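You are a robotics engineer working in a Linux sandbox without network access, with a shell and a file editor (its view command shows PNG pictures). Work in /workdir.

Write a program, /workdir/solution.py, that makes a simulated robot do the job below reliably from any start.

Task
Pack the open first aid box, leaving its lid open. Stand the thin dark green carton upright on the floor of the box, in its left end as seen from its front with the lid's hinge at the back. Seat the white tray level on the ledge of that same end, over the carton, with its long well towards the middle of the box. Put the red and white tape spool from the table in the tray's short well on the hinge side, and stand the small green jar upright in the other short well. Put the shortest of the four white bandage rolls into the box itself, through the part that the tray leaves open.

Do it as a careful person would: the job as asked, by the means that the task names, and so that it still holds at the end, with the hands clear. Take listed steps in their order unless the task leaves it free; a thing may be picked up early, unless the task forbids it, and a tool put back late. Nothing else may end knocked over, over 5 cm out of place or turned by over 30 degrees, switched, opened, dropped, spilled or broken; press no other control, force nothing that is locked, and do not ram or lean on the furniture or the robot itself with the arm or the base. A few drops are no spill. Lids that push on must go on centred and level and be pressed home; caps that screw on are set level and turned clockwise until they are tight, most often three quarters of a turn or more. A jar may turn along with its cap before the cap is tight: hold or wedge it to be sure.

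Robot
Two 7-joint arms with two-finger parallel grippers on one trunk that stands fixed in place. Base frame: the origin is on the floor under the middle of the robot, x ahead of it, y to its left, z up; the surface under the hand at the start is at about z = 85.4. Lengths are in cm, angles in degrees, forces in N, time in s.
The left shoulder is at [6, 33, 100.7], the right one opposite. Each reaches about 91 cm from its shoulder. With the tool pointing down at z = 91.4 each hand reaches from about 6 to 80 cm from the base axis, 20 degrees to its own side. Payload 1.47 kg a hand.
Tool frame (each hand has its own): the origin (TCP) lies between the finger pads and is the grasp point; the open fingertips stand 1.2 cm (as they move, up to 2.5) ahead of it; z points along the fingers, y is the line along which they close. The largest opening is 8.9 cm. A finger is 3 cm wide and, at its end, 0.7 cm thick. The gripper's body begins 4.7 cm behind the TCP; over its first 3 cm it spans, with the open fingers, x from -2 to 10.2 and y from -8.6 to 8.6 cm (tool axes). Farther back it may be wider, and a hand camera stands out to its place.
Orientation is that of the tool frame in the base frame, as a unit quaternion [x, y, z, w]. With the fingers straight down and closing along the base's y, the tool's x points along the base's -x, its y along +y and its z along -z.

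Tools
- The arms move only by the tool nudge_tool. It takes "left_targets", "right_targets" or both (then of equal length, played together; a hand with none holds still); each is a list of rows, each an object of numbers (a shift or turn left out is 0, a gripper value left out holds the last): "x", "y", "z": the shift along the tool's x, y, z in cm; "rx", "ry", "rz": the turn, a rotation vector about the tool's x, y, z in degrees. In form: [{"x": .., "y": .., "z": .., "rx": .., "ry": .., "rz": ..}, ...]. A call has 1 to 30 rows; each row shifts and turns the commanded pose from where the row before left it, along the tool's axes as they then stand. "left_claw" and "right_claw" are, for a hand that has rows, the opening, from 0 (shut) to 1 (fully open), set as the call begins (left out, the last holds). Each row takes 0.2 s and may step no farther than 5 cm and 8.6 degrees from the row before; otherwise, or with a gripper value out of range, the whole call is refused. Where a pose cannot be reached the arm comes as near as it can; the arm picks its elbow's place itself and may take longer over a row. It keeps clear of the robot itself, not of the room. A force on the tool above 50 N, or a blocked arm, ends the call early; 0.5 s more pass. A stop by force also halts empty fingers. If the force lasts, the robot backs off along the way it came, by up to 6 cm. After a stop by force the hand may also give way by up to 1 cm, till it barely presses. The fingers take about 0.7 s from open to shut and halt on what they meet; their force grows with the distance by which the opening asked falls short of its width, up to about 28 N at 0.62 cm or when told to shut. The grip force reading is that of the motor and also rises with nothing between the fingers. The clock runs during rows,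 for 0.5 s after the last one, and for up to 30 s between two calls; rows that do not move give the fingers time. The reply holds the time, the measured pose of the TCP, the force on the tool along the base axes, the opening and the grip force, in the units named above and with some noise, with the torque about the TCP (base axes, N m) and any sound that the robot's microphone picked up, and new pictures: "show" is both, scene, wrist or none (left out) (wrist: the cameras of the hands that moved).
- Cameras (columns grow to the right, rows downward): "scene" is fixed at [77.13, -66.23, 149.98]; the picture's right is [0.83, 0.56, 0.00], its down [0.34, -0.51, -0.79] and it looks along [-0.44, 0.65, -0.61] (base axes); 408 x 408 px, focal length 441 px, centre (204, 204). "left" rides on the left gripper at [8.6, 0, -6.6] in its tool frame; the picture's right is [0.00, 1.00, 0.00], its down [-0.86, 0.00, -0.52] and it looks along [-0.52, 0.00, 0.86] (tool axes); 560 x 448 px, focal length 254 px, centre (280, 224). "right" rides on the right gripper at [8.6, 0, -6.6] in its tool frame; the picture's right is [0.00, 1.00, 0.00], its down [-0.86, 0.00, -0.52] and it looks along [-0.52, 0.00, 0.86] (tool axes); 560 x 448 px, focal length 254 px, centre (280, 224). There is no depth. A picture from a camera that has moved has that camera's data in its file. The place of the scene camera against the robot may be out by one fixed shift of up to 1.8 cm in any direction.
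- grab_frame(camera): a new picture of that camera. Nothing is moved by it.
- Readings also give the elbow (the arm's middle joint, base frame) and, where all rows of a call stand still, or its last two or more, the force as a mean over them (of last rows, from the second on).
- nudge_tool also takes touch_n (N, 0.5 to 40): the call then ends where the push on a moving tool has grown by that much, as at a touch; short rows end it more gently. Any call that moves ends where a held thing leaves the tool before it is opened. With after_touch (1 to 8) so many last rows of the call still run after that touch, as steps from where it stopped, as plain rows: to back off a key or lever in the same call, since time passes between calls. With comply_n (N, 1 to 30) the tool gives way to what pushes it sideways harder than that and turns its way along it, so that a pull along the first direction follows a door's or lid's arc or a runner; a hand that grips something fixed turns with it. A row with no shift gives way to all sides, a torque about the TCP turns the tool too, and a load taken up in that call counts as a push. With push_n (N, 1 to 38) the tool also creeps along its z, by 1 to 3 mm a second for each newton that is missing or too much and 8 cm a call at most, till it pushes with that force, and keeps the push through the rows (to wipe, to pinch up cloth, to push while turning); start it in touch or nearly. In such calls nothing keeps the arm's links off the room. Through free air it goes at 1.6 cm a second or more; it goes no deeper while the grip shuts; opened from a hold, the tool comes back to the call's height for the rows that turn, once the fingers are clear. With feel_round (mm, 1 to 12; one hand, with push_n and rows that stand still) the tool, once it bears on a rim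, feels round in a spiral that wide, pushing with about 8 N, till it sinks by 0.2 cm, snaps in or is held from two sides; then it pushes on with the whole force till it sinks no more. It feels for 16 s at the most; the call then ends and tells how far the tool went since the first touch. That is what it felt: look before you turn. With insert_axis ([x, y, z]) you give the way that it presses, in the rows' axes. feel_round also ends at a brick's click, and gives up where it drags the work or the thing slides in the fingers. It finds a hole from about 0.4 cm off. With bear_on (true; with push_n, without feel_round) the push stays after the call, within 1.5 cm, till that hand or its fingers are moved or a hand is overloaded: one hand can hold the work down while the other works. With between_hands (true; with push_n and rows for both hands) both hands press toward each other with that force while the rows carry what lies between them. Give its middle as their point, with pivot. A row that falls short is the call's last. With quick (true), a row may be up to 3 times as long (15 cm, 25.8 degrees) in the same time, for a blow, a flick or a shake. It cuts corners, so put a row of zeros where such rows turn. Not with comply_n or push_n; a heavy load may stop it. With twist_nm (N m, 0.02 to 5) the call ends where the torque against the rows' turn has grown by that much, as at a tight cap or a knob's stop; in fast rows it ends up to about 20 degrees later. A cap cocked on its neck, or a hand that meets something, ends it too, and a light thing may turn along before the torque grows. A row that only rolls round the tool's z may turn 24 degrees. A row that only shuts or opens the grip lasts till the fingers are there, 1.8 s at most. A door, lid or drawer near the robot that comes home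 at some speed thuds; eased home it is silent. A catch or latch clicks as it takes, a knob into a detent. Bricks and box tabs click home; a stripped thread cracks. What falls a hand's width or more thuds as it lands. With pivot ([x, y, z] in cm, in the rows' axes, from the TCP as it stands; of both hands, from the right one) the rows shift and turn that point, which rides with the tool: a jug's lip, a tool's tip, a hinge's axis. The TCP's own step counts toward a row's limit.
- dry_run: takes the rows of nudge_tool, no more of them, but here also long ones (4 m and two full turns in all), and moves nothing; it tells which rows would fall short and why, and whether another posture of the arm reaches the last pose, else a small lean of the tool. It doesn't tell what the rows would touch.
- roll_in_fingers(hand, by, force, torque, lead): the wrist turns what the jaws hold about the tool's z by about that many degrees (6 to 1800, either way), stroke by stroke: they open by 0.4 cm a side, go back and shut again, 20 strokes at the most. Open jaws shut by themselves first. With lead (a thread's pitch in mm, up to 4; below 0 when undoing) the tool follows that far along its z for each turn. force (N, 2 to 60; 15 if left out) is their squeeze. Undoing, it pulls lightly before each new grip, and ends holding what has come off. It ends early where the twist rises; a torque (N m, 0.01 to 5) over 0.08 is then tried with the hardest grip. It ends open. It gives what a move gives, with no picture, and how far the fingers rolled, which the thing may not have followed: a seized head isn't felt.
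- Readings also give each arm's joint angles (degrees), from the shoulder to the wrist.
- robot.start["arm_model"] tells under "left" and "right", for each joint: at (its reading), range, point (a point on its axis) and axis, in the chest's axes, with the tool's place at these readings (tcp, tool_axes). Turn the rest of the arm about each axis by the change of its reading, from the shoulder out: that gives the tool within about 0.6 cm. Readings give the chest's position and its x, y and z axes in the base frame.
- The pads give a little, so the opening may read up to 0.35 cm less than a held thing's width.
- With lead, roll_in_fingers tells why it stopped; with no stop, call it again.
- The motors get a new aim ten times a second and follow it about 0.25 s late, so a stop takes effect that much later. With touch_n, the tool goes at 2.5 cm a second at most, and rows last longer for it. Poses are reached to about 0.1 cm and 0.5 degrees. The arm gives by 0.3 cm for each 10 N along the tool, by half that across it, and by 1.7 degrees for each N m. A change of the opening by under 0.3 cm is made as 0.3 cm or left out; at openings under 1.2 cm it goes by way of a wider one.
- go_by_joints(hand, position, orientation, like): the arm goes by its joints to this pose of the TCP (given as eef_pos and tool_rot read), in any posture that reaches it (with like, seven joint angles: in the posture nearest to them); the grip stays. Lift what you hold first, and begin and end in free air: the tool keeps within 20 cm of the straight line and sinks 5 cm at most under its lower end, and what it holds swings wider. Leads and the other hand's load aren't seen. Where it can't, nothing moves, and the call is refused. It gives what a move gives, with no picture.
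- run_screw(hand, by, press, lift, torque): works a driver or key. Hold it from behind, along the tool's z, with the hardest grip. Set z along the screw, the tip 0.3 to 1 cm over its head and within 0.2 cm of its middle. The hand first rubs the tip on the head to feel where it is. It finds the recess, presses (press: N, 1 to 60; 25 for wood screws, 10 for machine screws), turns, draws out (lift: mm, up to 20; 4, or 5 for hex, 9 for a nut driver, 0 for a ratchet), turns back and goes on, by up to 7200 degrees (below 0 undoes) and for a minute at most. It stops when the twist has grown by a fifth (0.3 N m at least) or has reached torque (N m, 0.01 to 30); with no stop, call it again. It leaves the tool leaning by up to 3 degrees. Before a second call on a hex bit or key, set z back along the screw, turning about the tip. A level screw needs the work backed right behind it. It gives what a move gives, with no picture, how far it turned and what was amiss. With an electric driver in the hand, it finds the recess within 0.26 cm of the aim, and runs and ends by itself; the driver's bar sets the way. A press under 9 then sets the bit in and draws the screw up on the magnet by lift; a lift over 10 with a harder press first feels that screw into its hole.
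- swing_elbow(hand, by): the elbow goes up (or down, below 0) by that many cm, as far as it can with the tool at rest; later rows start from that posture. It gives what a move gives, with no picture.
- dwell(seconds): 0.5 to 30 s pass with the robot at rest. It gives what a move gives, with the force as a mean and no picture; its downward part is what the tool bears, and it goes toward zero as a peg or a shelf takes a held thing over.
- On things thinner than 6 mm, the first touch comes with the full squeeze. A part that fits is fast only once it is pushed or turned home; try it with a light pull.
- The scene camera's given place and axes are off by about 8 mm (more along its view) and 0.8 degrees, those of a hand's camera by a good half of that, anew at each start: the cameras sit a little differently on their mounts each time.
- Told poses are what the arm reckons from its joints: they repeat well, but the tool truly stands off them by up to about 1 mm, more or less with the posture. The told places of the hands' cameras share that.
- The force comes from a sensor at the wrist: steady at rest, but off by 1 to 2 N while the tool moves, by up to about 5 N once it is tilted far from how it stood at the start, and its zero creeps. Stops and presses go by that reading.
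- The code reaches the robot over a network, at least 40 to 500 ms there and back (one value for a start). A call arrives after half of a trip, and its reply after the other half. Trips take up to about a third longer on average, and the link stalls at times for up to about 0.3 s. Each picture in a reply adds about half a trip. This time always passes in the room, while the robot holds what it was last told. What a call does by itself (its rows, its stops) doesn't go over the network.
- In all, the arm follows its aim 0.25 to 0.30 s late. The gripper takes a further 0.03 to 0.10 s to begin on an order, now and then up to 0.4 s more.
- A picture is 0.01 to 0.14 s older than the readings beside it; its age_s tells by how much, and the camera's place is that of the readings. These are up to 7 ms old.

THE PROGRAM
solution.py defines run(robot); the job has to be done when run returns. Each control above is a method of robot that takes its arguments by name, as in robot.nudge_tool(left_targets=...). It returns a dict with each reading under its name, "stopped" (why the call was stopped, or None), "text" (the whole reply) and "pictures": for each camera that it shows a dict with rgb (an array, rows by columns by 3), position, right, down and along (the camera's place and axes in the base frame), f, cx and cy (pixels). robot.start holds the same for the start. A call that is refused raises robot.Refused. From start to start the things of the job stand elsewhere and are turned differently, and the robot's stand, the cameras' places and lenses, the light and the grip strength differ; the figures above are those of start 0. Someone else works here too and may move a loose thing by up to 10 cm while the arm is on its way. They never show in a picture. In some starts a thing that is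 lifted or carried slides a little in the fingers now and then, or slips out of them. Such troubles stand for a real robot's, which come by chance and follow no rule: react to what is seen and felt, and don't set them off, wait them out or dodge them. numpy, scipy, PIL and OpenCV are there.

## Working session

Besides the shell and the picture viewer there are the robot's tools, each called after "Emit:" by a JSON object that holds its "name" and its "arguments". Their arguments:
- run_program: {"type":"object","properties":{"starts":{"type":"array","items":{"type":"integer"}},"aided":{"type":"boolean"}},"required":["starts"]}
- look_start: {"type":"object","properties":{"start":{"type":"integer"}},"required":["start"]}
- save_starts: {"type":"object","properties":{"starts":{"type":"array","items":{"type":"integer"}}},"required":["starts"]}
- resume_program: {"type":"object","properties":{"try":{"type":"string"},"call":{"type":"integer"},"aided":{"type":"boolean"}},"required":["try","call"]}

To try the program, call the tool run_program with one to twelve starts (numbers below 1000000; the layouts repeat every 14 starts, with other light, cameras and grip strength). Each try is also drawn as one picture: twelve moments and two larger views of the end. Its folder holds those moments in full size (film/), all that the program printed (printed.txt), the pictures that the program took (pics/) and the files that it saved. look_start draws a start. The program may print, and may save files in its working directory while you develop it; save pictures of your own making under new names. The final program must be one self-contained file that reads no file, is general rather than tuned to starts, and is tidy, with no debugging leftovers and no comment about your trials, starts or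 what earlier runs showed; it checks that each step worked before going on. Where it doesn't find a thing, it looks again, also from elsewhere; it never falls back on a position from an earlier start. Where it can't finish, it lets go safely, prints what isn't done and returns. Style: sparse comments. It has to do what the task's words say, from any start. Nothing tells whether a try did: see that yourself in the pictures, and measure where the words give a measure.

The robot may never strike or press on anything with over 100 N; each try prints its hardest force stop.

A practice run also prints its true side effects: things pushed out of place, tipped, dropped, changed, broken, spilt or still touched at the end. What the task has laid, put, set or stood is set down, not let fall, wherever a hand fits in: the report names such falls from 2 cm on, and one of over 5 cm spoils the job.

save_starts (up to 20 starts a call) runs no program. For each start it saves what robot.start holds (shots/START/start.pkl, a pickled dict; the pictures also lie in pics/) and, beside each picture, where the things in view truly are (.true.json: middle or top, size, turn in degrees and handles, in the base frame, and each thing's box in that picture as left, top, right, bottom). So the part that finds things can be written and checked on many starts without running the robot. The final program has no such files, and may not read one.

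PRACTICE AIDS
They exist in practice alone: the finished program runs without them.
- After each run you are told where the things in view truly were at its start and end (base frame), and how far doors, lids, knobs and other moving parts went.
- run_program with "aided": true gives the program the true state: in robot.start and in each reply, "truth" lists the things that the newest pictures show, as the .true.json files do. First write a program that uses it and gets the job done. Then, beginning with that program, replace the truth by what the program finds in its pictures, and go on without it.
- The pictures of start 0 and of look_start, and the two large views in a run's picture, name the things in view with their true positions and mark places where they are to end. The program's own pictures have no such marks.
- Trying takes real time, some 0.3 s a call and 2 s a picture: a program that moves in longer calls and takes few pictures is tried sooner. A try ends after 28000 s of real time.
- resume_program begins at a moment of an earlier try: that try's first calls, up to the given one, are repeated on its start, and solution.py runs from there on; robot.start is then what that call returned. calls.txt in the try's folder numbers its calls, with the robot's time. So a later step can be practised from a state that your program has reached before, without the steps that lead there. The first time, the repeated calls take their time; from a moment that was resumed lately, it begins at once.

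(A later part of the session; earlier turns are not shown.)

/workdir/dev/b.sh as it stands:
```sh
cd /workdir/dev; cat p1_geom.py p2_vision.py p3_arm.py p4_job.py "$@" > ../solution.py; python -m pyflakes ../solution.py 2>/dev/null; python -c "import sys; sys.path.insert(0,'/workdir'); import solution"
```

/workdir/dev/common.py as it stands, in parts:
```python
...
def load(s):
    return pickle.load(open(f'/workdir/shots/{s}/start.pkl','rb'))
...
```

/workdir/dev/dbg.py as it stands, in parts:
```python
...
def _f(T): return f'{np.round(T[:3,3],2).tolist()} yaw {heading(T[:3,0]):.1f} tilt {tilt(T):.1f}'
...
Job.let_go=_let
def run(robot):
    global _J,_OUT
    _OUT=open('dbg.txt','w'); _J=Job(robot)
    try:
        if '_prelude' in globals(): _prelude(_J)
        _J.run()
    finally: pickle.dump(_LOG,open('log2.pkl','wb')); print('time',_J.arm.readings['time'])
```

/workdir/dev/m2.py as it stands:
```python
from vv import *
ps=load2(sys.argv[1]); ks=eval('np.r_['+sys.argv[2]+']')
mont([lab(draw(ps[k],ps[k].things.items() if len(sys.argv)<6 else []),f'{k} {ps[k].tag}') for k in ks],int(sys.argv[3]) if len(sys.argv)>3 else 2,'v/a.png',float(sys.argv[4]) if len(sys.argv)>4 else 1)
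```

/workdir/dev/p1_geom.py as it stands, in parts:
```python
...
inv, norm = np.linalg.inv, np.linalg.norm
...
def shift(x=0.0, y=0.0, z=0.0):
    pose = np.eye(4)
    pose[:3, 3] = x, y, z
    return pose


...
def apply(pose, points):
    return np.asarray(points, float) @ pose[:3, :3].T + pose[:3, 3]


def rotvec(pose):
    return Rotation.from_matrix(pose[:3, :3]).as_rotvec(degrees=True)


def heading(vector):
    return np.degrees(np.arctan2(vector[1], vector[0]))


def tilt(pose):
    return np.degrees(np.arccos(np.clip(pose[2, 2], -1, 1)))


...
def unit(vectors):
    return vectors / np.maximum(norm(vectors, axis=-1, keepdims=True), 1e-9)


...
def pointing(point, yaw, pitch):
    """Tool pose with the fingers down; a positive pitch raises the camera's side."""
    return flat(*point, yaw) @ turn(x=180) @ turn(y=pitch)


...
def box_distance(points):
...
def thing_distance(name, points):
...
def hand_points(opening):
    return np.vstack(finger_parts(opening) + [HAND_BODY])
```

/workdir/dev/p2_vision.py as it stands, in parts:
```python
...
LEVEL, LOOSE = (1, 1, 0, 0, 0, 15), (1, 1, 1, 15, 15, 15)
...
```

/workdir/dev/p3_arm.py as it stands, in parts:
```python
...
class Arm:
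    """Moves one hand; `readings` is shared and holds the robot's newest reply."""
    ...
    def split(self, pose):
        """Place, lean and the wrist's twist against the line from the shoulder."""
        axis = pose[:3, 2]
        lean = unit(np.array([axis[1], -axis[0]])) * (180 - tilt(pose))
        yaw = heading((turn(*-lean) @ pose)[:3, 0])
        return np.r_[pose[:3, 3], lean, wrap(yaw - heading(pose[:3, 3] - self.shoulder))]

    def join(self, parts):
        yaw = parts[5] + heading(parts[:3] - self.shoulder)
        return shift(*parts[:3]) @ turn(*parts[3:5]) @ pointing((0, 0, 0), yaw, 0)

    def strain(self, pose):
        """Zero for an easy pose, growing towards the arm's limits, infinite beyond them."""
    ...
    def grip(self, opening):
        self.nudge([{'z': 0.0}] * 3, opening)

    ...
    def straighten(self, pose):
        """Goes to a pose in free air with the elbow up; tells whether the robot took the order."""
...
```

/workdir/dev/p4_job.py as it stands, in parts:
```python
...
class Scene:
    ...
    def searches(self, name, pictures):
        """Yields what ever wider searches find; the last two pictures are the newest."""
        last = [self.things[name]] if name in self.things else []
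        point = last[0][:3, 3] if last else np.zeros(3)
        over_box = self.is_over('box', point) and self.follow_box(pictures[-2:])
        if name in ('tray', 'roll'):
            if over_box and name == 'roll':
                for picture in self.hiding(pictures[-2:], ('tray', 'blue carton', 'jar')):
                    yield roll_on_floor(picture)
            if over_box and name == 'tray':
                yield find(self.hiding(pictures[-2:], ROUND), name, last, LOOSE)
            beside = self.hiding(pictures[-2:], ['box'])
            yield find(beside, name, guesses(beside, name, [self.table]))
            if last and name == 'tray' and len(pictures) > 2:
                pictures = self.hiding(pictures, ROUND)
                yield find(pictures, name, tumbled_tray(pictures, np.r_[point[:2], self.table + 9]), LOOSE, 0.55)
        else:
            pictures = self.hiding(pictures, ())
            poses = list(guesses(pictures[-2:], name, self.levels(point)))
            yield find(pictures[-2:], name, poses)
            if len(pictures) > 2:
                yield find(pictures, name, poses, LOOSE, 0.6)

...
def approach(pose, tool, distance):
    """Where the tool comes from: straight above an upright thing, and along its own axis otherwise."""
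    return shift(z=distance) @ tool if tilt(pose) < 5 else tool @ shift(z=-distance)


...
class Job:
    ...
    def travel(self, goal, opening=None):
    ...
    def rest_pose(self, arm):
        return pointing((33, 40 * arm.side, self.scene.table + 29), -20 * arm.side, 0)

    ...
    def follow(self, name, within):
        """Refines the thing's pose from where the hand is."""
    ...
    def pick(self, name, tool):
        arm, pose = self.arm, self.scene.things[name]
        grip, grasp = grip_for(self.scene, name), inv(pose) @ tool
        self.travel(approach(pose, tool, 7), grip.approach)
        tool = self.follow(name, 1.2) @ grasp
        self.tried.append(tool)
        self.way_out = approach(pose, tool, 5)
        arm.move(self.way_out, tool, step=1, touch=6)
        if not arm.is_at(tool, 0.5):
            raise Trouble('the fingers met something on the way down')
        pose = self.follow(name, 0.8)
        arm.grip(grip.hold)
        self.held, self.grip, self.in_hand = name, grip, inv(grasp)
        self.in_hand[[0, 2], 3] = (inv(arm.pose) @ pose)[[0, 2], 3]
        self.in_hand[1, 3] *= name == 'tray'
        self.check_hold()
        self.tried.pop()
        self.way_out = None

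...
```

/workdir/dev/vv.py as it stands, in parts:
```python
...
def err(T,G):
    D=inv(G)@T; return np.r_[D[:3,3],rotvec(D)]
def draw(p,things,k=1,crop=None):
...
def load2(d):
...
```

```bash
cd /workdir/runs; ls | tail -30; d=$(ls -d 012*45*); cat $d/printed.txt; cat $d/dbg.txt | cut -c1-170; ls $d; head -c 1500 $d/calls.txt
```

```text
008_start8
009_start10
009_start11
009_start13
009_start17
009_start19
009_start21
009_start26
009_start6
009_start9
010_start28
010_start30
011_start29
011_start31
011_start32
011_start33
011_start34
011_start35
011_start36
011_start37
011_start38
011_start39
011_start40
011_start41
012_start42
012_start43
012_start44
012_start45
012_start46
012_start47
DROP carton topple [-12.3 -21.9   6.5]
carton: dropped for the test
carton: the arm fell short
carton: the arm fell short
carton: the arm fell short
carton: the arm fell short
carton: the arm fell short
carton: the arm fell short
carton: the arm fell short
FAILED the carton could not be packed
DROP tray route [-4.8 -4.8 16.4]
tray: dropped for the test
DROP spool route [-7.7 -0.8 16.6]
spool: dropped for the test
spool: it was not found
spool: it was not found
spool: it was not found
FAILED the spool could not be packed
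FAILED the jar could not be packed
DROP roll topple [24.   6.6  4.6]
roll: dropped for the test
roll: it met something on the way down
roll: it met something on the way down
spool: it was not found
spool: it was not found
spool: it was not found
FAILED the spool could not be packed
FAILED the jar could not be packed
The box is packed.
time 1602.7
[19s p4 cpu1.1] study_box ('right', 4, '[56.93, -6.72, 85.21] yaw -95.3 tilt 0.0')
[42s p8 cpu1.0] study_box ('left', 4, '[56.95, -6.7, 85.23] yaw -95.2 tilt 0.0')
[42s p8 cpu9.6] survey ['box', 'carton', 'tray', 'spool', 'jar', 'roll', 'blue carton']
[65s p10 cpu0.7] sight ('carton', 2, '[37.52, 9.25, 88.31] yaw 28.1 tilt 0.0')
[69s p11 cpu0.0] follow ('carton', '[37.52, 9.2, 88.31] yaw 28.1 tilt 0.0')
[73s p12 cpu0.0] follow ('carton', '[37.49, 9.2, 88.31] yaw 28.1 tilt 0.0')
[75s p12 cpu0.1] pick ('carton', 'left', '[37.52, 9.25, 91.13] yaw 28.1 tilt 180.0', 2.15, 16.2)
   let go carton [37.65, 6.9, 94.22] yaw 65.0 tilt 147.9
[102s p16 cpu0.8] sight ('carton', 2, '[31.71, 9.32, 86.31] yaw -119.5 tilt 90.0')
[128s p20 cpu0.8] sight ('carton', 2, '[31.66, 9.36, 86.31] yaw -119.7 tilt 90.0')
[148s p24 cpu0.8] sight ('carton', 2, '[31.67, 9.37, 86.31] yaw -119.8 tilt 90.0')
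[169s p28 cpu0.7] sight ('carton', 2, '[31.66, 9.35, 86.31] yaw -119.7 tilt 90.0')
[190s p32 cpu0.8] sight ('carton', 2, '[31.68, 9.35, 86.31] yaw -119.7 tilt 90.0')
[210s p36 cpu0.8] sight ('carton', 2, '[31.68, 9.35, 86.31] yaw -119.7 tilt 90.0')
[230s p40 cpu0.8] sight ('carton', 2, '[31.66, 9.35, 86.31] yaw -119.6 tilt 90.0')
[252s p44 cpu0.8] sight ('carton', 2, '[31.68, 9.36, 86.31] yaw -119.8 tilt 90.0')
[258s p46 cpu0.7] sight ('tray', 2, '[31.03, -7.58, 86.8] yaw 35.5 tilt 0.0')
[262s p47 cpu0.0] follow ('tray', '[31.14, -7.53, 86.8] yaw 35.7 tilt 0.0')
[266s p48 cpu0.0] follow ('tray', '[31.1, -7.54, 86.8] yaw 35.6 tilt 0.0')
[268s p48 cpu0.1] pick ('tray', 'right', '[31.38, -7.34, 88.6] yaw 35.5 tilt 170.0', 0.27, 24.8)
   let go tray [52.61, -1.88, 103.58] yaw -71.4 tilt 173.0
[289s p52 cpu0.9] sight ('tray', 2, False)
[296s p54 cpu4.0] sight ('tray', 4, '[57.17, -1.03, 91.2] yaw -95.1 tilt 37.5')
[303s p55 cpu0.0] follow ('tray', '[57.22, -1.03, 91.2] yaw -94.9 tilt 37.5')
[307s p56 cpu0.0] follow ('tray', '[57.09, -1.02, 91.2] yaw -95.1 tilt 37.5')
[309s p56 cpu0.1] pick ('tray', 'right', '[53.87, -3.34, 95.98] yaw -5.0 tilt 172.5', 0.23, 24.7)
[318s p56 cpu0.1] go_above (True, '[34.56, -12.37, 88.74] yaw 100.0 tilt 135.0')
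   let go tray [34.54, -12.42, 88.79] yaw 100.0 tilt 134.6
[335s p58 cpu0.8] sight ('tray', 2, '[31.04, -7.59, 86.8] yaw 10.1 tilt 0.0')
[339s p59 cpu0.0] follow ('tray', '[31.16, -7.57, 86.8] yaw 10.2 tilt 0.0')
[343s p60 cpu0.0] follow ('tray', '[31.11, -7.61, 86.8] yaw 10.0 tilt 0.0')
[345s p60 cpu0.1] pick ('tray', 'right', '[31.46, -7.51, 88.6] yaw 10.1 tilt 170.0', 0.27, 25.0)
[351s p60 cpu0.1] go_above (False, '[57.4, -1.07, 97.84] yaw -95.4 tilt 170.0')
[351s p61 cpu0.1] review ('[56.83, -6.73, 85.23] yaw -95.0 tilt 0.0', [-0.11, -0.07, 1.85])
[351s p61 cpu0.0] go_above (False, '[57.25, -1.04, 97.85] yaw -94.8 tilt 169.7')
   let go tray [57.24, -1.06, 97.82] yaw -94.9 tilt 169.8
[371s p63 cpu0.1] sight ('tray', 2, '[57.33, -0.51, 95.92] yaw -95.0 tilt 0.3')
[377s p65 cpu0.5] sight ('spool', 2, '[46.16, -31.79, 86.58] yaw -0.1 tilt 0.0')
[381s p66 cpu0.0] follow ('spool', '[46.16, -31.79, 86.58] yaw -0.1 tilt 0.0')
[385s p67 cpu0.0] follow ('spool', '[46.16, -31.77, 86.58] yaw -0.1 tilt 0.0')
[387s p67 cpu0.1] pick ('spool', 'right', '[45.35, -31.79, 88.33] yaw -0.1 tilt 160.0', 4.1, 22.0)
   let go spool [55.85, 1.19, 103.62] yaw -5.7 tilt 159.9
[408s p71 cpu0.7] sight ('spool', 2, False)
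[414s p73 cpu2.2] sight ('spool', 4, False)
[422s p75 cpu3.4] sight ('spool', 6, False)
[430s p77 cpu0.3] sight ('spool', 2, False)
[435s p79 cpu0.1] sight ('spool', 2, False)
[440s p81 cpu0.1] sight ('spool', 2, False)
[446s p83 cpu0.8] sight ('spool', 2, False)
[451s p85 cpu0.1] sight ('spool', 2, False)
[456s p87 cpu0.1] sight ('spool', 2, False)
[466s p91 cpu0.8] sight ('spool', 2, False)
[472s p93 cpu2.3] sight ('spool', 4, False)
[480s p95 cpu4.3] sight ('spool', 6, False)
[489s p97 cpu0.4] sight ('spool', 2, False)
[494s p99 cpu0.1] sight ('spool', 2, False)
[499s p101 cpu0.1] sight ('spool', 2, False)
[504s p103 cpu0.9] sight ('spool', 2, False)
[510s p105 cpu0.1] sight ('spool', 2, False)
[515s p107 cpu0.1] sight ('spool', 2, False)
[524s p111 cpu0.7] sight ('spool', 2, False)
[531s p113 cpu2.1] sight ('spool', 4, False)
[538s p115 cpu3.5] sight ('spool', 6, False)
[546s p117 cpu0.4] sight ('spool', 2, False)
[551s p119 cpu0.1] sight ('spool', 2, False)
[556s p121 cpu0.1] sight ('spool', 2, False)
[561s p123 cpu0.8] sight ('spool', 2, False)
[567s p125 cpu0.1] sight ('spool', 2, False)
[572s p127 cpu0.1] sight ('spool', 2, False)
[586s p131 cpu2.1] sight ('jar', 2, '[35.39, -22.81, 87.93] yaw -0.3 tilt 0.0')
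[597s p132 cpu0.0] follow ('jar', '[35.4, -22.78, 87.93] yaw -0.3 tilt 0.0')
[601s p133 cpu0.0] follow ('jar', '[35.46, -22.75, 87.93] yaw -0.3 tilt 0.0')
[603s p133 cpu0.1] pick ('jar', 'right', '[35.39, -22.81, 89.8] yaw 29.7 tilt 180.0', 4.02, 16.8)
[607s p133 cpu0.0] go_above (True, '[35.36, -22.82, 89.88] yaw 20.0 tilt 180.0')
   let go jar [35.36, -22.82, 89.87] yaw 20.0 tilt 179.8
[626s p135 cpu2.1] sight ('jar', 2, '[35.33, -22.85, 87.93] yaw -1.1 tilt 0.0')
[636s p136 cpu0.0] follow ('jar', '[35.36, -22.83, 87.93] yaw -1.1 tilt 0.0')
[640s p137 cpu0.0] follow ('jar', '[35.39, -22.79, 87.93] yaw -1.1 tilt 0.0')
[643s p137 cpu0.1] pick ('jar', 'right', '[35.33, -22.85, 89.8] yaw 28.9 tilt 180.0', 3.86, 17.0)
[647s p137 cpu0.0] go_above (True, '[35.39, -22.81, 89.86] yaw 20.0 tilt 180.0')
   let go jar [35.43, -22.84, 89.87] yaw 19.9 tilt 179.9
[666s p139 cpu2.1] sight ('jar', 2, '[35.36, -22.89, 87.93] yaw 3.0 tilt 0.0')
[677s p140 cpu0.0] follow ('jar', '[35.37, -22.86, 87.93] yaw 3.0 tilt 0.0')
[681s p141 cpu0.0] follow ('jar', '[35.37, -22.85, 87.93] yaw 3.0 tilt 0.0')
[683s p141 cpu0.1] pick ('jar', 'right', '[35.36, -22.89, 89.8] yaw 33.0 tilt 180.0', 4.06, 17.1)
[687s p141 cpu0.0] go_above (True, '[35.37, -22.82, 89.85] yaw 20.0 tilt 180.0')
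   let go jar [35.44, -22.81, 89.83] yaw 19.9 tilt 179.7
[706s p143 cpu2.1] sight ('jar', 2, '[35.45, -22.8, 87.93] yaw 1.7 tilt 0.0')
[716s p144 cpu0.0] follow ('jar', '[35.45, -22.81, 87.93] yaw 1.7 tilt 0.0')
[720s p145 cpu0.0] follow ('jar', '[35.5, -22.75, 87.93] yaw 1.7 tilt 0.0')
[722s p145 cpu0.1] pick ('jar', 'right', '[35.45, -22.8, 89.8] yaw 31.7 tilt 180.0', 3.82, 15.6)
[726s p145 cpu0.0] go_above (True, '[35.31, -22.84, 89.97] yaw 20.0 tilt 180.0')
   let go jar [35.36, -22.87, 90.1] yaw 19.8 tilt 179.8
[746s p147 cpu2.1] sight ('jar', 2, '[35.4, -22.89, 87.93] yaw 0.6 tilt 0.0')
[756s p148 cpu0.0] follow ('jar', '[35.41, -22.86, 87.93] yaw 0.6 tilt 0.0')
[760s p149 cpu0.0] follow ('jar', '[35.46, -22.85, 87.93] yaw 0.6 tilt 0.0')
[763s p149 cpu0.1] pick ('jar', 'right', '[35.4, -22.89, 89.8] yaw 30.6 tilt 180.0', 4.02, 16.6)
[767s p149 cpu0.0] go_above (True, '[35.39, -22.82, 89.86] yaw 20.0 tilt 180.0')
   let go jar [35.45, -22.84, 89.89] yaw 19.9 tilt 179.8
[786s p151 cpu2.1] sight ('jar', 2, '[35.4, -22.85, 87.93] yaw 1.2 tilt 0.0')
[797s p152 cpu0.0] follow ('jar', '[35.42, -22.85, 87.93] yaw 1.2 tilt 0.0')
[801s p153 cpu0.0] follow ('jar', '[35.43, -22.82, 87.93] yaw 1.2 tilt 0.0')
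[803s p153 cpu0.1] pick ('jar', 'right', '[35.4, -22.85, 89.8] yaw 31.2 tilt 180.0', 4.02, 16.2)
[807s p153 cpu0.0] go_above (True, '[35.43, -22.8, 89.8] yaw 20.0 tilt 180.0')
   let go jar [35.44, -22.74, 90.39] yaw 20.0 tilt 179.9
[822s p155 cpu1.2] sight ('jar', 2, '[35.31, -22.81, 87.93] yaw 0.5 tilt 0.0')
[828s p156 cpu0.0] follow ('jar', '[35.37, -22.77, 87.93] yaw 0.5 tilt 0.0')
[832s p157 cpu0.0] follow ('jar', '[35.41, -22.72, 87.93] yaw 0.5 tilt 0.0')
[834s p157 cpu0.1] pick ('jar', 'right', '[35.31, -22.81, 89.8] yaw 30.5 tilt 180.0', 4.02, 16.1)
[839s p157 cpu0.0] go_above (True, '[35.28, -22.85, 89.85] yaw 20.0 tilt 180.0')
   let go jar [35.3, -22.89, 89.88] yaw 20.3 tilt 179.6
[858s p159 cpu2.2] sight ('jar', 2, '[35.35, -22.89, 87.93] yaw 0.6 tilt 0.0')
[868s p160 cpu0.0] follow ('jar', '[35.37, -22.86, 87.93] yaw 0.6 tilt 0.0')
[872s p161 cpu0.0] follow ('jar', '[35.39, -22.83, 87.93] yaw 0.6 tilt 0.0')
[874s p161 cpu0.1] pick ('jar', 'right', '[35.35, -22.89, 89.8] yaw 30.6 tilt 180.0', 4.02, 16.4)
[878s p161 cpu0.0] go_above (True, '[35.34, -22.83, 89.84] yaw 20.0 tilt 180.0')
   let go jar [35.34, -22.82, 89.87] yaw 20.2 tilt 179.8
[898s p163 cpu2.0] sight ('jar', 2, '[35.36, -22.83, 87.93] yaw 2.9 tilt 0.0')
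[910s p165 cpu0.2] sight ('roll', 2, '[60.21, -32.13, 86.48] yaw -7.0 tilt 0.0')
[913s p166 cpu0.0] follow ('roll', '[60.2, -32.14, 86.48] yaw -7.1 tilt 0.0')
[917s p167 cpu0.0] follow ('roll', '[60.22, -32.08, 86.48] yaw -7.1 tilt 0.0')
[919s p167 cpu0.1] pick ('roll', 'right', '[58.12, -31.88, 88.41] yaw -7.0 tilt 140.0', 1.64, 10.8)
   let go roll [59.64, -32.56, 91.69] yaw 39.0 tilt 134.8
[938s p171 cpu0.3] sight ('roll', 2, '[60.86, -31.46, 86.48] yaw 42.3 tilt 0.0')
[942s p172 cpu0.0] follow ('roll', '[60.81, -31.48, 86.48] yaw 42.2 tilt 0.0')
[946s p173 cpu0.0] follow ('roll', '[60.84, -31.47, 86.48] yaw 43.0 tilt 0.0')
[948s p173 cpu0.1] pick ('roll', 'right', '[59.31, -32.88, 88.41] yaw 42.3 tilt 140.0', 1.64, 11.1)
[957s p173 cpu0.7] go_above (False, '[56.14, -14.33, 90.57] yaw -95.1 tilt 170.0')
[957s p174 cpu0.0] review ('[56.86, -6.74, 85.23] yaw -95.0 tilt 0.0', [0.44, -0.0, 2.86])
[957s p174 cpu0.6] go_above (False, '[56.2, -14.38, 90.57] yaw -95.0 tilt 170.0')
[972s p174 cpu0.1] go_above (True, '[58.03, -32.13, 88.44] yaw 0.0 tilt 140.0')
   let go roll [58.14, -32.18, 88.34] yaw 0.1 tilt 139.9
[992s p178 cpu0.2] sight ('roll', 2, '[60.41, -32.19, 86.48] yaw 0.3 tilt 0.0')
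[995s p179 cpu0.0] follow ('roll', '[60.38, -32.2, 86.48] yaw 0.3 tilt 0.0')
[999s p180 cpu0.0] follow ('roll', '[60.42, -32.26, 86.48] yaw 1.2 tilt 0.0')
[1000s p180 cpu0.1] pick ('roll', 'right', '[58.3, -32.2, 88.41] yaw 0.3 tilt 140.0', 1.64, 11.3)
[1007s p180 cpu0.7] go_above (False, '[56.16, -14.36, 90.61] yaw -95.0 tilt 170.0')
[1007s p181 cpu0.0] review ('[56.83, -6.75, 85.23] yaw -95.0 tilt 0.0', [0.39, -0.0, 2.89])
[1007s p181 cpu0.6] go_above (False, '[56.16, -14.43, 90.61] yaw -95.0 tilt 170.0')
[1022s p181 cpu0.1] go_above (True, '[58.05, -32.13, 88.49] yaw 0.0 tilt 140.0')
   let go roll [58.08, -32.03, 88.44] yaw -0.1 tilt 140.1
[1042s p185 cpu0.3] sight ('roll', 2, '[60.26, -31.98, 86.48] yaw 1.9 tilt 0.0')
[1045s p186 cpu0.0] follow ('roll', '[60.25, -32.01, 86.48] yaw 1.9 tilt 0.0')
[1050s p187 cpu0.0] follow ('roll', '[60.23, -32.01, 86.48] yaw 2.5 tilt 0.0')
[1052s p187 cpu0.1] pick ('roll', 'right', '[58.15, -32.05, 88.41] yaw 1.9 tilt 140.0', 1.64, 11.6)
[1058s p187 cpu0.8] go_above (False, '[56.16, -14.3, 90.56] yaw -95.1 tilt 170.0')
[1058s p188 cpu0.0] review ('[56.82, -6.74, 85.23] yaw -95.0 tilt 0.0', [0.47, -0.0, 2.85])
[1058s p188 cpu0.6] go_above (False, '[56.16, -14.35, 90.56] yaw -95.0 tilt 170.0')
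   let go roll [56.27, -14.37, 90.19] yaw -94.7 tilt 170.0
[1086s p190 cpu0.1] sight ('roll', 2, '[56.4, -15.15, 86.78] yaw 83.9 tilt 0.0')
[1091s p192 cpu0.1] sight ('tray', 2, '[57.35, -0.56, 95.94] yaw -95.0 tilt 0.3')
[1091s p192 cpu0.9] sight ('spool', 2, False)
[1091s p192 cpu2.2] sight ('jar', 2, '[35.38, -22.8, 87.93] yaw 7.2 tilt 0.0')
[1099s p194 cpu0.8] sight ('spool', 2, False)
[1106s p196 cpu2.4] sight ('spool', 4, False)
[1113s p198 cpu3.6] sight ('spool', 6, False)
[1122s p200 cpu0.4] sight ('spool', 2, False)
[1127s p202 cpu0.1] sight ('spool', 2, False)
[1132s p204 cpu0.1] sight ('spool', 2, False)
[1137s p206 cpu0.8] sight ('spool', 2, False)
[1143s p208 cpu0.1] sight ('spool', 2, False)
[1148s p210 cpu0.1] sight ('spool', 2, False)
[1166s p214 cpu0.9] sight ('spool', 2, False)
[1173s p216 cpu2.3] sight ('spool', 4, False)
[1180s p218 cpu3.6] sight ('spool', 6, False)
[1189s p220 cpu0.4] sight ('spool', 2, False)
[1194s p222 cpu0.1] sight ('spool', 2, False)
[1199s p224 cpu0.1] sight ('spool', 2, False)
[1204s p226 cpu0.8] sight ('spool', 2, False)
[1210s p228 cpu0.1] sight ('spool', 2, False)
[1215s p230 cpu0.1] sight ('spool', 2, False)
[1224s p234 cpu0.7] sight ('spool', 2, False)
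[1231s p236 cpu2.2] sight ('spool', 4, False)
[1238s p238 cpu3.2] sight ('spool', 6, False)
[1246s p240 cpu0.4] sight ('spool', 2, False)
[1251s p242 cpu0.1] sight ('spool', 2, False)
[1256s p244 cpu0.1] sight ('spool', 2, False)
[1261s p246 cpu0.8] sight ('spool', 2, False)
[1267s p248 cpu0.1] sight ('spool', 2, False)
[1272s p250 cpu0.1] sight ('spool', 2, False)
[1287s p254 cpu1.9] sight ('jar', 2, '[35.34, -22.82, 87.93] yaw 7.4 tilt 0.0')
[1297s p255 cpu0.0] follow ('jar', '[35.37, -22.84, 87.93] yaw 7.4 tilt 0.0')
[1301s p256 cpu0.0] follow ('jar', '[35.39, -22.8, 87.93] yaw 7.4 tilt 0.0')
[1303s p256 cpu0.1] pick ('jar', 'right', '[35.34, -22.82, 89.8] yaw 7.4 tilt 180.0', 4.02, 16.1)
[1308s p256 cpu0.0] go_above (True, '[35.44, -22.8, 89.82] yaw 20.0 tilt 180.0')
   let go jar [35.55, -22.79, 90.21] yaw 20.2 tilt 179.7
[1322s p258 cpu1.2] sight ('jar', 2, '[35.39, -22.88, 87.93] yaw 0.7 tilt 0.0')
[1328s p259 cpu0.0] follow ('jar', '[35.44, -22.83, 87.93] yaw 0.7 tilt 0.0')
[1332s p260 cpu0.0] follow ('jar', '[35.47, -22.79, 87.93] yaw 0.7 tilt 0.0')
[1334s p260 cpu0.1] pick ('jar', 'right', '[35.39, -22.88, 89.8] yaw 30.7 tilt 180.0', 3.98, 17.0)
[1338s p260 cpu0.0] go_above (True, '[35.37, -22.82, 89.89] yaw 20.0 tilt 180.0')
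   let go jar [35.4, -22.88, 89.92] yaw 20.0 tilt 179.8
[1357s p262 cpu2.2] sight ('jar', 2, '[35.39, -22.89, 87.93] yaw 8.2 tilt 0.0')
[1368s p263 cpu0.0] follow ('jar', '[35.41, -22.89, 87.93] yaw 8.2 tilt 0.0')
[1372s p264 cpu0.0] follow ('jar', '[35.43, -22.9, 87.93] yaw 8.2 tilt 0.0')
[1374s p264 cpu0.1] pick ('jar', 'right', '[35.39, -22.89, 89.8] yaw 8.2 tilt 180.0', 3.86, 16.8)
[1378s p264 cpu0.0] go_above (True, '[35.38, -22.82, 89.92] yaw 20.0 tilt 180.0')
   let go jar [35.4, -22.72, 89.92] yaw 20.2 tilt 179.7
[1397s p266 cpu2.1] sight ('jar', 2, '[35.38, -22.75, 87.93] yaw 3.4 tilt 0.0')
[1408s p267 cpu0.0] follow ('jar', '[35.4, -22.75, 87.93] yaw 3.4 tilt 0.0')
[1412s p268 cpu0.0] follow ('jar', '[35.43, -22.71, 87.93] yaw 3.4 tilt 0.0')
[1414s p268 cpu0.1] pick ('jar', 'right', '[35.38, -22.75, 89.8] yaw 33.4 tilt 180.0', 4.02, 16.4)
[1419s p268 cpu0.0] go_above (True, '[35.38, -22.82, 89.87] yaw 20.0 tilt 180.0')
   let go jar [35.39, -22.77, 89.89] yaw 20.3 tilt 179.8
[1438s p270 cpu2.0] sight ('jar', 2, '[35.34, -22.85, 87.93] yaw 12.4 tilt 0.0')
[1448s p271 cpu0.0] follow ('jar', '[35.35, -22.83, 87.93] yaw 12.4 tilt 0.0')
[1452s p272 cpu0.0] follow ('jar', '[35.4, -22.81, 87.93] yaw 12.4 tilt 0.0')
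[1454s p272 cpu0.1] pick ('jar', 'right', '[35.34, -22.85, 89.8] yaw 12.4 tilt 180.0', 3.82, 15.4)
[1458s p272 cpu0.0] go_above (True, '[35.38, -22.82, 89.95] yaw 20.0 tilt 180.0')
   let go jar [35.47, -22.85, 89.96] yaw 20.1 tilt 179.8
[1477s p274 cpu2.0] sight ('jar', 2, '[35.48, -22.9, 87.93] yaw -1.4 tilt 0.0')
[1488s p275 cpu0.0] follow ('jar', '[35.46, -22.89, 87.93] yaw -1.4 tilt 0.0')
[1492s p276 cpu0.0] follow ('jar', '[35.52, -22.87, 87.93] yaw -1.4 tilt 0.0')
[1494s p276 cpu0.1] pick ('jar', 'right', '[35.48, -22.9, 89.8] yaw 28.6 tilt 180.0', 4.02, 16.6)
[1498s p276 cpu0.0] go_above (True, '[35.37, -22.82, 89.85] yaw 20.0 tilt 180.0')
   let go jar [35.36, -22.86, 89.85] yaw 20.1 tilt 179.8
[1517s p278 cpu1.8] sight ('jar', 2, '[35.35, -22.88, 87.93] yaw 7.2 tilt 0.0')
[1527s p279 cpu0.0] follow ('jar', '[35.37, -22.87, 87.93] yaw 7.2 tilt 0.0')
[1531s p280 cpu0.0] follow ('jar', '[35.41, -22.88, 87.93] yaw 7.2 tilt 0.0')
[1533s p280 cpu0.1] pick ('jar', 'right', '[35.35, -22.88, 89.8] yaw 7.2 tilt 180.0', 3.82, 16.4)
[1538s p280 cpu0.0] go_above (True, '[35.4, -22.81, 89.95] yaw 20.0 tilt 180.0')
   let go jar [35.42, -22.82, 89.96] yaw 20.1 tilt 179.8
[1556s p282 cpu1.7] sight ('jar', 2, '[35.39, -22.86, 87.93] yaw 4.4 tilt 0.0')
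[1566s p283 cpu0.0] follow ('jar', '[35.38, -22.85, 87.93] yaw 4.4 tilt 0.0')
[1570s p284 cpu0.0] follow ('jar', '[35.47, -22.82, 87.93] yaw 4.4 tilt 0.0')
[1573s p284 cpu0.1] pick ('jar', 'right', '[35.39, -22.86, 89.8] yaw 4.4 tilt 180.0', 4.06, 16.2)
[1577s p284 cpu0.0] go_above (True, '[35.34, -22.83, 89.82] yaw 20.0 tilt 180.0')
   let go jar [35.33, -22.82, 89.82] yaw 19.8 tilt 179.7
[1596s p286 cpu1.9] sight ('jar', 2, '[35.29, -22.86, 87.93] yaw 3.4 tilt 0.0')
calls.txt
dbg.txt
film
film.png
log2.pkl
pics
printed.txt
solution.py
1 2.9 s go_by_joints
2 5.9 s go_by_joints
3 8.8 s nudge_tool
4 9.0 s grab_frame
5 11.8 s nudge_tool
6 12.0 s grab_frame
7 15.4 s nudge_tool
8 15.6 s grab_frame
9 19.0 s nudge_tool
10 19.2 s grab_frame
11 24.4 s nudge_tool
12 29.0 s go_by_joints
13 31.7 s nudge_tool
14 31.9 s grab_frame
15 34.8 s nudge_tool
16 35.0 s grab_frame
17 38.4 s nudge_tool
18 38.6 s grab_frame
19 42.1 s nudge_tool
20 42.3 s grab_frame
21 55.5 s nudge_tool
22 59.8 s go_by_joints
23 62.4 s nudge_tool
24 62.6 s grab_frame
25 64.6 s nudge_tool
26 64.8 s grab_frame
27 68.9 s nudge_tool
28 69.1 s grab_frame
29 72.9 s nudge_tool
30 73.1 s grab_frame
31 74.9 s nudge_tool
32 78.6 s nudge_tool
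33 80.2 s nudge_tool
34 81.7 s nudge_tool
35 83.4 s nudge_tool
36 87.9 s nudge_tool
37 88.1 s grab_frame
38 90.0 s nudge_tool
39 90.1 s grab_frame
40 93.6 s nudge_tool
41 97.5 s go_by_joints
42 100.2 s nudge_tool
43 100.5 s grab_frame
44 102.5 s nudge_tool
45 102.7 s grab_frame
46 107.1 s nudge_tool
47 113.3 s nudge_tool
48 114.6 s nudge_tool
49 115.7 s nudge_tool
50 120.9 s nudge_tool
51 121.1 s grab_frame
52 122.9 s nudge_tool
53 123.1 s grab_frame
54 125.6 s nudge_tool
55 125.9 s grab_frame
56 127.9 s nudge_tool
57 128.1 s grab_frame
58 133.7 s nudge_tool
59 135.0 s nudge_tool
60 136.1 s nudge_tool
61 141.3 s nudge_tool
62 141.4 s grab_frame
63 143.2 s nudge_tool
64 143.4 s grab_frame
65 145.9 s nudge_tool
66 146.1 s grab_frame
67 148.1 s nudge_tool
68 148.4 s grab_frame
69 154.9 s nudge_tool
70 156.2 s nudge_tool
71 1
```

```bash
cd /workdir/dev; python - <<'E'
s=open('p4_job.py').read()
s=s.replace("self.table + 9]), LOOSE, 0.55)","self.table + 9]), LOOSE, 0.46)")
s=s.replace("""        self.travel(approach(pose, tool, 7), grip.approach)
        tool = self.follow(name, 1.2) @ grasp
        self.tried.append(tool)
""","""        self.tried.append(tool)
        self.travel(approach(pose, tool, 7), grip.approach)
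        tool = self.follow(name, 1.2) @ grasp
""")
open('p4_job.py','w').write(s)
s=open('dbg.py').read()
s=s.replace("def run(robot):","""_nu=Arm.nudge
def _nudge(self,rows,opening=None,**o):
    f0=self.readings[self.name+'_ft_force']
    try: return _nu(self,rows,opening,**o)
    finally:
        if self.readings['stopped']: print('   STOP',self.readings['stopped'][:40],_J.held,_f(self.pose),f0,self.readings[self.name+'_ft_force'],self.readings[self.name+'_torque'],file=_OUT,flush=True)
Arm.nudge=_nudge
def run(robot):""")
open('dbg.py','w').write(s)
E
cat > dry.py <<'E'


def _prelude(job):
    R=np.random.default_rng(1); out=[]
    for arm in (job.idle,job.arm): arm.straighten(job.rest_pose(arm))
    arm=job.arm
    while len(out)<400:
        lean=R.uniform(0,58); az=R.uniform(0,2*np.pi)
        pose=arm.join(np.r_[R.uniform(24,72),R.uniform(-42,26),R.uniform(88,108),lean*np.cos(az),lean*np.sin(az),R.uniform(-150,150)])
        if arm.strain(pose)==np.inf: continue
        up=shift(z=max(0,108-pose[2,3]))@pose
        a,b=arm.split(arm.pose),arm.split(up)
        path=[arm.join(p) for p in np.linspace(a,b,22)]+[pose]
        rows=[dict(zip(('x','y','z','rx','ry','rz'),map(float,np.r_[s[:3,3],rotvec(s)]))) for s in (inv(a)@b for a,b in zip(path,path[1:]))]
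        try: r=arm.robot.dry_run(right_targets=rows); t=r['text']
        except arm.robot.Refused as e: t='REFUSED '+str(e)
        out.append((pose,arm.strain(pose),max(map(arm.strain,path)),t))
    pickle.dump(out,open('dry.pkl','wb'))
E
sh b.sh dbg.py dry.py
```

```text
(no output)
```

Emit:
{"name": "run_program", "arguments": {"starts": [45], "aided": true}}

```text
start 45: the program ran to its end; ended at 382 s after 536 calls; force stops 0; side effects: none; picture: runs/013_start45/film.png
truly, at the start (base frame, cm): dark green carton middle [37.5, 9.2, 88.3], turned -62.0 degrees; left end of the first aid box top [57.5, -0.6, 85.5], turned -95.0 degrees; white tray middle [31.1, -7.6, 86.8], turned 36.0 degrees; first aid box ledge top [57.5, -0.5, 94.4], turned -95.0 degrees; tape spool middle [46.2, -31.8, 86.6], turned -75.0 degrees; tray's back well top [27.7, -5.7, 85.5], turned 36.0 degrees; green balm jar middle [35.3, -22.8, 87.7], turned -95.0 degrees; tray's front well top [31.8, -11.4, 85.5], turned 36.0 degrees; short bandage roll middle [60.1, -32.3, 86.5]; first aid box middle [57.2, -6.8, 91.5], turned -95.0 degrees; balm jar lid middle [35.3, -22.8, 89.9], turned -95.0 degrees; red latch middle [73.0, -8.2, 113.4], turned to -20.0 degrees (shut 0.0, open 80.0); white tape cover middle [46.2, -31.8, 86.6], turned -75.0 degrees; first aid box lid middle [72.4, -8.2, 104.5], turned to 115.0 degrees (shut 0.0, open 115.0); light blue carton middle [59.1, -9.2, 88.8], turned -94.0 degrees; red carrying handle middle [72.5, -8.2, 101.7], turned to 0.0 degrees (shut 0.0, open 90.0)
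truly, at the end (base frame, cm): dark green carton middle [57.5, -0.6, 88.6], turned 155.0 degrees; left end of the first aid box top [57.5, -0.6, 85.5], turned -95.0 degrees; white tray middle [57.6, -0.6, 96.0], turned -95.0 degrees; first aid box ledge top [57.5, -0.5, 94.4], turned -95.0 degrees; tape spool middle [61.4, 0.7, 96.1], turned -82.0 degrees; tray's back well top [61.2, 0.7, 94.7], turned -95.0 degrees; green balm jar middle [54.3, 1.3, 97.2], turned -55.0 degrees; tray's front well top [54.2, 1.4, 94.7], turned -95.0 degrees; short bandage roll middle [56.0, -15.1, 86.8]; first aid box middle [57.2, -6.8, 91.5], turned -95.0 degrees; gauze packet middle [52.7, -44.2, 85.7]; bandage roll middle [55.0, -35.3, 86.4]
truly, parts that move: red latch turns from 0 (shut) to 80 (open) degrees: -20 at the start, -20 to -20 on the way, -20 at the end; first aid box lid turns from 0 (shut) to 115 (open) degrees: 115 at the start, 115 to 115 on the way, 115 at the end; red carrying handle turns from 0 (shut) to 90 (open) degrees: 0 at the start, 0 to 0.1 on the way, 0.1 at the end
The box is packed.
time 382.1
```

```bash
cd /workdir/dev; grep -A1 STOP ../runs/013_start45/dbg.txt | cut -c1-220; cat > t20.py <<'E'
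from vv import *
import re,collections
D=pickle.load(open('/workdir/runs/013_start45/dry.pkl','rb'))
c=collections.Counter(re.sub(r'[-\d.]+','#',t)[:150] for *_,t in D)
for k,v in c.most_common(8): print(v,k)
print([t for *_,t in D if len(t)>150][0][:900])
E
python t20.py
```

```text
   STOP stopped in row 12 (left hand): the force carton [57.55, -0.52, 91.45] yaw -115.2 tilt 179.8 [0.6, -0.3, -0.6] [0.6, -0.9, -0.1] [0.09, 0.07, 0.0]
   let go carton [57.55, -0.52, 91.45] yaw -115.2 tilt 179.8
--
   STOP stopped in row 11 (left hand): the force tray [57.61, -0.23, 97.87] yaw -95.3 tilt 170.0 [0.5, -0.3, -0.5] [0.3, -0.5, 0.4] [0.02, 0.07, -0.01]
   let go tray [57.61, -0.23, 97.87] yaw -95.3 tilt 170.0
--
   STOP stopped in row 11 (right hand): the forc spool [60.48, 0.77, 97.89] yaw -5.7 tilt 159.6 [0.2, 0.0, -0.6] [0.1, -0.3, 0.0] [0.03, 0.03, 0.02]
   let go spool [60.48, 0.77, 97.89] yaw -5.7 tilt 159.6
--
   STOP stopped in row 10 (right hand): the forc jar [53.94, 1.38, 98.16] yaw -5.5 tilt 169.7 [0.0, 0.1, -0.8] [0.4, 0.2, 0.1] [-0.03, 0.05, 0.0]
   let go jar [53.94, 1.38, 98.16] yaw -5.5 tilt 169.7
385 every row is in reach
8 right hand would fall short: row # (row #: the arm is stretched; short by # cm and # degrees; another posture of the arm reaches the last pose)
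4 right hand would fall short: row #, #, # (row #: the arm is stretched; short by # cm and # degrees; another posture of the arm reaches the last pose)
2 right hand would fall short: row #, # (row #: the arm is stretched; short by # cm and # degrees; another posture of the arm reaches the last pose)
1 right hand would fall short: row # (row #: the arm would meet the other arm; short by # cm and # degrees; another posture of the arm reaches the last 
right hand would fall short: row 20, 21, 22 (row 20: the arm is stretched; short by 1.0 cm and 1.0 degrees; another posture of the arm reaches the last pose)
```

```bash
cd /workdir/dev; cat >> t20.py <<'E'
sh=np.array([6,-33,100.7])
def feat(p):
    ax=p[:3,2]; fl=p[:3,3]-24.7*ax-sh
    return p[:3,3], fl+sh, round(heading(fl)), round(norm(fl - 7.6 * unit(fl - ax * (fl @ ax))),1), round(180-tilt(p))
for p,s,m,t in D:
    if len(t)>30: print(*feat(p),round(s,2),round(m,2),t[28:110])
print()
for p,s,m,t in sorted(D,key=lambda d:-feat(d[0])[2])[:12]: print(*feat(p),round(s,2),round(m,2),t[:30])
E
python t20.py | tail -29
```

```text
right hand would fall short: row 20, 21, 22 (row 20: the arm is stretched; short by 1.0 cm and 1.0 degrees; another posture of the arm reaches the last pose)
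[40.28 17.46 96.38] [ 42.43  19.96 120.85] 55 60.6 8 0.9 inf  row 21 (row 21: the arm is stretched; short by 0.9 cm and 2.0 degrees; another po
[57.85 16.72 90.93] [ 52.25  15.96 114.97] 47 61.2 13 0.61 inf  row 21 (row 21: the arm is stretched; short by 2.9 cm and 4.0 degrees; another po
[60.02  5.98 91.71] [ 61.5    4.72 116.33] 34 61.6 5 0.59 inf  row 20, 21, 22 (row 20: the arm is stretched; short by 1.0 cm and 1.0 degrees; an
[54.12  4.47 92.24] [ 55.57  11.7  115.82] 42 61.7 17 0.62 inf  row 20, 21, 22 (row 20: the arm is stretched; short by 1.1 cm and 1.0 degrees; an
[ 44.15  14.32 101.21] [ 45.55  17.93 125.6 ] 52 62.6 9 1.1 inf  row 21 (row 21: the arm is stretched; short by 1.0 cm and 1.0 degrees; another po
[67.66 -0.07 91.87] [ 73.34 -15.11 110.62] 15 62.9 41 1.27 inf  row 20, 21, 22 (row 20: the arm is stretched; short by 0.9 cm and 1.0 degrees; an
[44.76 12.86 89.68] [ 42.96  20.   113.26] 55 58.8 17 0.0 inf  row 21 (row 21: the arm is stretched; short by 0.9 cm and 1.0 degrees; another po
[34.49 20.35 88.89] [ 31.57  27.61 112.31] 67 59.9 18 1.87 inf  row 21, 22 (row 21: the arm is stretched; short by 2.1 cm and 3.0 degrees; anothe
[49.27 20.46 91.38] [ 48.34  20.06 116.06] 51 62.1 2 1.66 inf  row 20, 21, 22 (row 20: the arm is stretched; short by 1.3 cm and 1.0 degrees; an
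[56.81  9.16 91.19] [ 56.94   9.66 115.88] 40 60.8 1 2.13 inf  row 21 (row 21: the arm is stretched; short by 2.8 cm and 8.0 degrees; another po
[ 70.79 -39.94  89.04] [ 71.39 -43.41 113.48] -9 60.1 8 0.1 inf  row 20, 21 (row 20: the arm is stretched; short by 0.5 cm and 1.0 degrees; anothe
[ 34.14   2.5  100.81] [ 48.9   14.38 116.65] 48 62.8 50 2.36 inf  row 21 (row 21: the arm is stretched; short by 0.8 cm and 3.0 degrees; another po
[ 56.3  -33.05  88.99] [ 71.14 -21.13 104.74] 10 61.3 50 0.43 inf  row 21 (row 21: the arm is stretched; short by 1.3 cm and 4.0 degrees; another po
[ 55.44   7.14 101.23] [ 55.93   9.16 125.85] 40 63.2 5 1.48 inf  row 21 (row 21: the arm is stretched; short by 1.7 cm and 2.0 degrees; another po
[24.15 21.13 89.82] [ 13.51  18.1  111.9 ] 82 45.2 27 2.2 2.2  row 22 (row 22: the arm would meet the other arm; short by 11.8 cm and 0.0 degree

[24.15 21.13 89.82] [ 13.51  18.1  111.9 ] 82 45.2 27 2.2 2.2 right hand would fall short: r
[ 25.54  12.9  103.74] [ 15.7   23.88 123.55] 80 56.4 37 0.66 0.66 every row is in reach
[34.17 13.06 96.83] [ 20.47  28.55 110.34] 77 57.8 57 0.0 0.29 every row is in reach
[34.05 11.9  97.31] [ 23.19  25.87 114.55] 74 56.8 46 0.38 0.56 every row is in reach
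[30.21 17.05 96.1 ] [ 20.69  11.89 118.3 ] 72 42.8 26 0.23 0.23 every row is in reach
[25.65 22.98 88.92] [ 26.06  25.03 113.53] 71 55.5 5 4.07 4.07 every row is in reach
[42.52  9.21 91.87] [ 24.43  19.02 105.53] 70 47.9 56 0.46 0.46 every row is in reach
[39.33 16.63 96.14] [ 27.36  22.32 116.98] 69 54.2 32 0.17 0.17 every row is in reach
[ 40.27  21.05 105.2 ] [ 29.78  25.37 127.14] 68 61.3 27 2.12 2.12 every row is in reach
[30.66  1.59 94.61] [ 14.97 -10.51 109.36] 68 19.2 53 2.77 2.77 every row is in reach
[ 28.42   9.24 105.91] [ 18.01  -3.94 124.02] 68 31.6 43 0.0 0.0 every row is in reach
[ 35.26  15.77 102.23] [ 25.38  12.07 124.57] 67 47.0 25 0.0 0.0 every row is in reach
```

```bash
cd /workdir/dev; grep -B3 "let go roll" ../runs/013_start45/dbg.txt | cut -c1-200; cat > t21.py <<'E'
from vv import *
ps=load2('012_start45')
for i in (7,60,173,180,187):
    p=ps[i]; print(i,p.tag,'box err',err(p.things['box'],p.P['box']), 'blue', err(p.things['blue carton'],p.P['blue carton']) if 'blue carton' in p.things else None)
p=ps[173]; B=p.P['box']
print('blue in box',(inv(B)@p.P['blue carton'])[:3,3])
for y in(-14.38,-14.43,-14.35):
    tool=pointing((56.2,y,90.57),-95,10)
    for dz in (0,1,2,3,4,6,8,10):
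        pts=apply(shift(z=dz)@tool,hand_points(1.64)); d=box_distance(apply(inv(B),pts)); 
        d2=thing_distance('blue carton',apply(inv(p.P['blue carton']),pts)); d3=thing_distance('tray',apply(inv(p.things['tray']),pts))
        print(y,dz,d.min().round(2),hand_points(1.64)[d.argmin()],d2.min().round(2),d3.min().round(2))
    break
E
python t21.py; python m2.py 012_start45 173,180,187,189 2 1
```

```text
[348s p40 cpu0.6] go_above (False, '[56.21, -14.31, 90.57] yaw -95.3 tilt 170.0')
[348s p41 cpu0.0] review ('[56.92, -6.8, 85.24] yaw -95.2 tilt 0.0', [0.43, 0.0, 2.85])
[348s p41 cpu0.5] go_above (False, '[56.22, -14.44, 90.57] yaw -95.2 tilt 170.0')
   let go roll [56.25, -14.42, 90.25] yaw -95.0 tilt 170.1
7 survey study_box box err [-0.81 -0.08 -0.29  0.    0.    0.1 ] blue None
60 set_down review box err [ 0.06 -0.02  0.03  0.    0.   -0.35] blue [ -2.13   0.43   0.03   0.     0.   172.42]
173 set_down review box err [ 0.02  0.02  0.03  0.    0.   -0.06] blue [ -2.18   0.39   0.03   0.     0.   172.71]
180 set_down review box err [ 0.01  0.04  0.03  0.    0.   -0.05] blue [ -2.     0.36   0.03   0.     0.   173.73]
187 set_down review box err [ 0.02  0.04  0.03  0.    0.   -0.07] blue [ -1.6    0.16   0.03   0.     0.   176.7 ]
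blue in box [4.44 2.29 3.6 ]
-14.38 0 0.7 [-0.8  -6.14 -4.45] -1.49 2.9
-14.38 1 1.18 [-0.8  -6.14 -4.45] -1.31 3.17
-14.38 2 1.18 [-0.8  -6.14 -4.45] -1.07 3.44
-14.38 3 1.18 [-0.8  -6.14 -4.45] -1.07 3.83
-14.38 4 1.55 [-0.8  -6.14 -4.45] -0.25 4.33
-14.38 6 2.47 [ 1.5  -1.52  2.5 ] 1.75 5.54
-14.38 8 3.07 [ 1.5  -1.52  2.5 ] 3.75 6.11
-14.38 10 3.12 [ 1.5  -1.52  2.5 ] 5.75 6.49
```

View /workdir/dev/v/a.png

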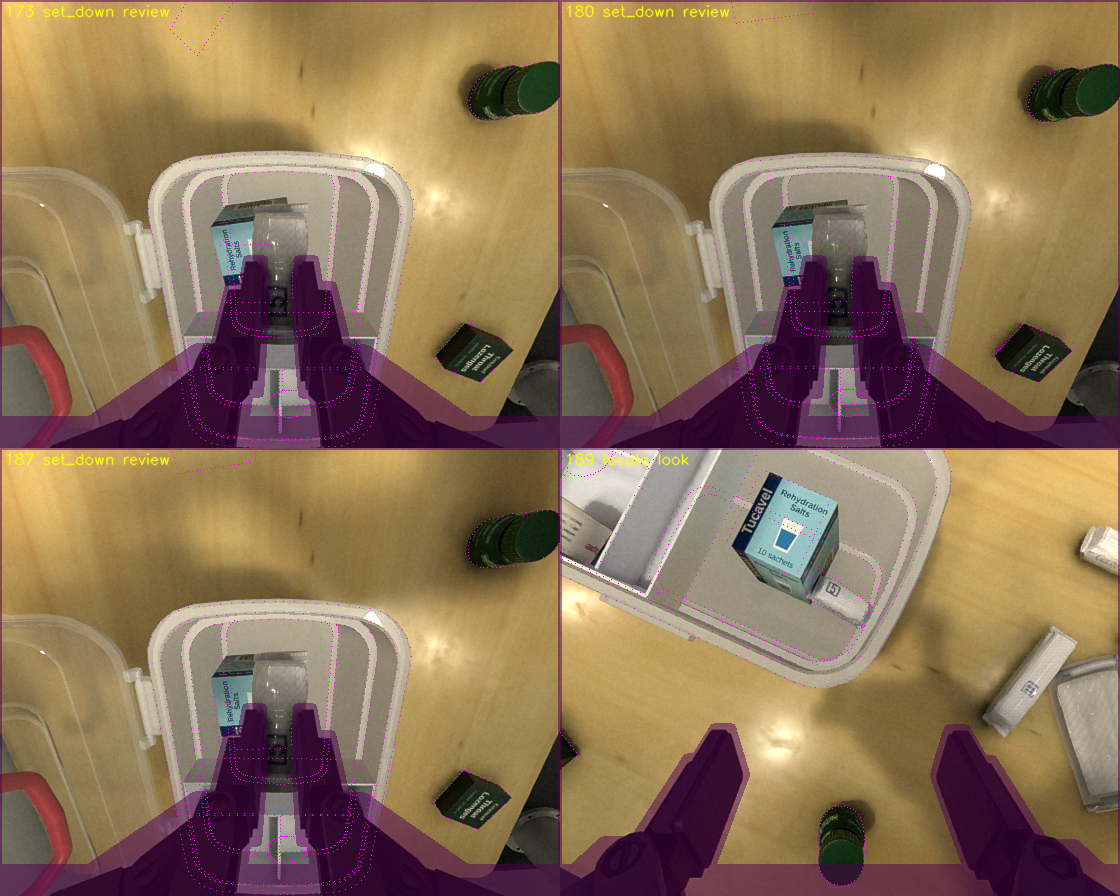

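```bash
cd /workdir/dev; cat m2.py; cat > t22.py <<'E'
from vv import *
ps=load2('012_start45')
c=shift(52,1.3,96.8)
ims=[draw(ps[i],[],4,(c,330)) for i in range(69,75)]
print([t for t in ps[70].truth if 'spool' in t['name'] or 'cover' in t['name']])
cv2.imwrite('v/a.png',np.vstack([np.hstack(ims[:3]),np.hstack(ims[3:])])[...,::-1])
E
python t22.py
```

```text
from vv import *
ps=load2(sys.argv[1]); ks=eval('np.r_['+sys.argv[2]+']')
mont([lab(draw(ps[k],ps[k].things.items() if len(sys.argv)<6 else []),f'{k} {ps[k].tag}') for k in ks],int(sys.argv[3]) if len(sys.argv)>3 else 2,'v/a.png',float(sys.argv[4]) if len(sys.argv)>4 else 1)
[{'name': 'tape spool', 'centre': [52.0, 1.3, 96.8], 'size': [3.7, 3.7, 2.7], 'yaw': -103.0, 'tilt': 90, 'foot_top_z': [94.5, 99.0]}, {'name': 'white tape cover', 'centre': [52.0, 1.3, 96.8], 'size': [4.2, 4.2, 2.7], 'yaw': -103.0, 'tilt': 90, 'foot_top_z': [94.2, 99.3]}]
```

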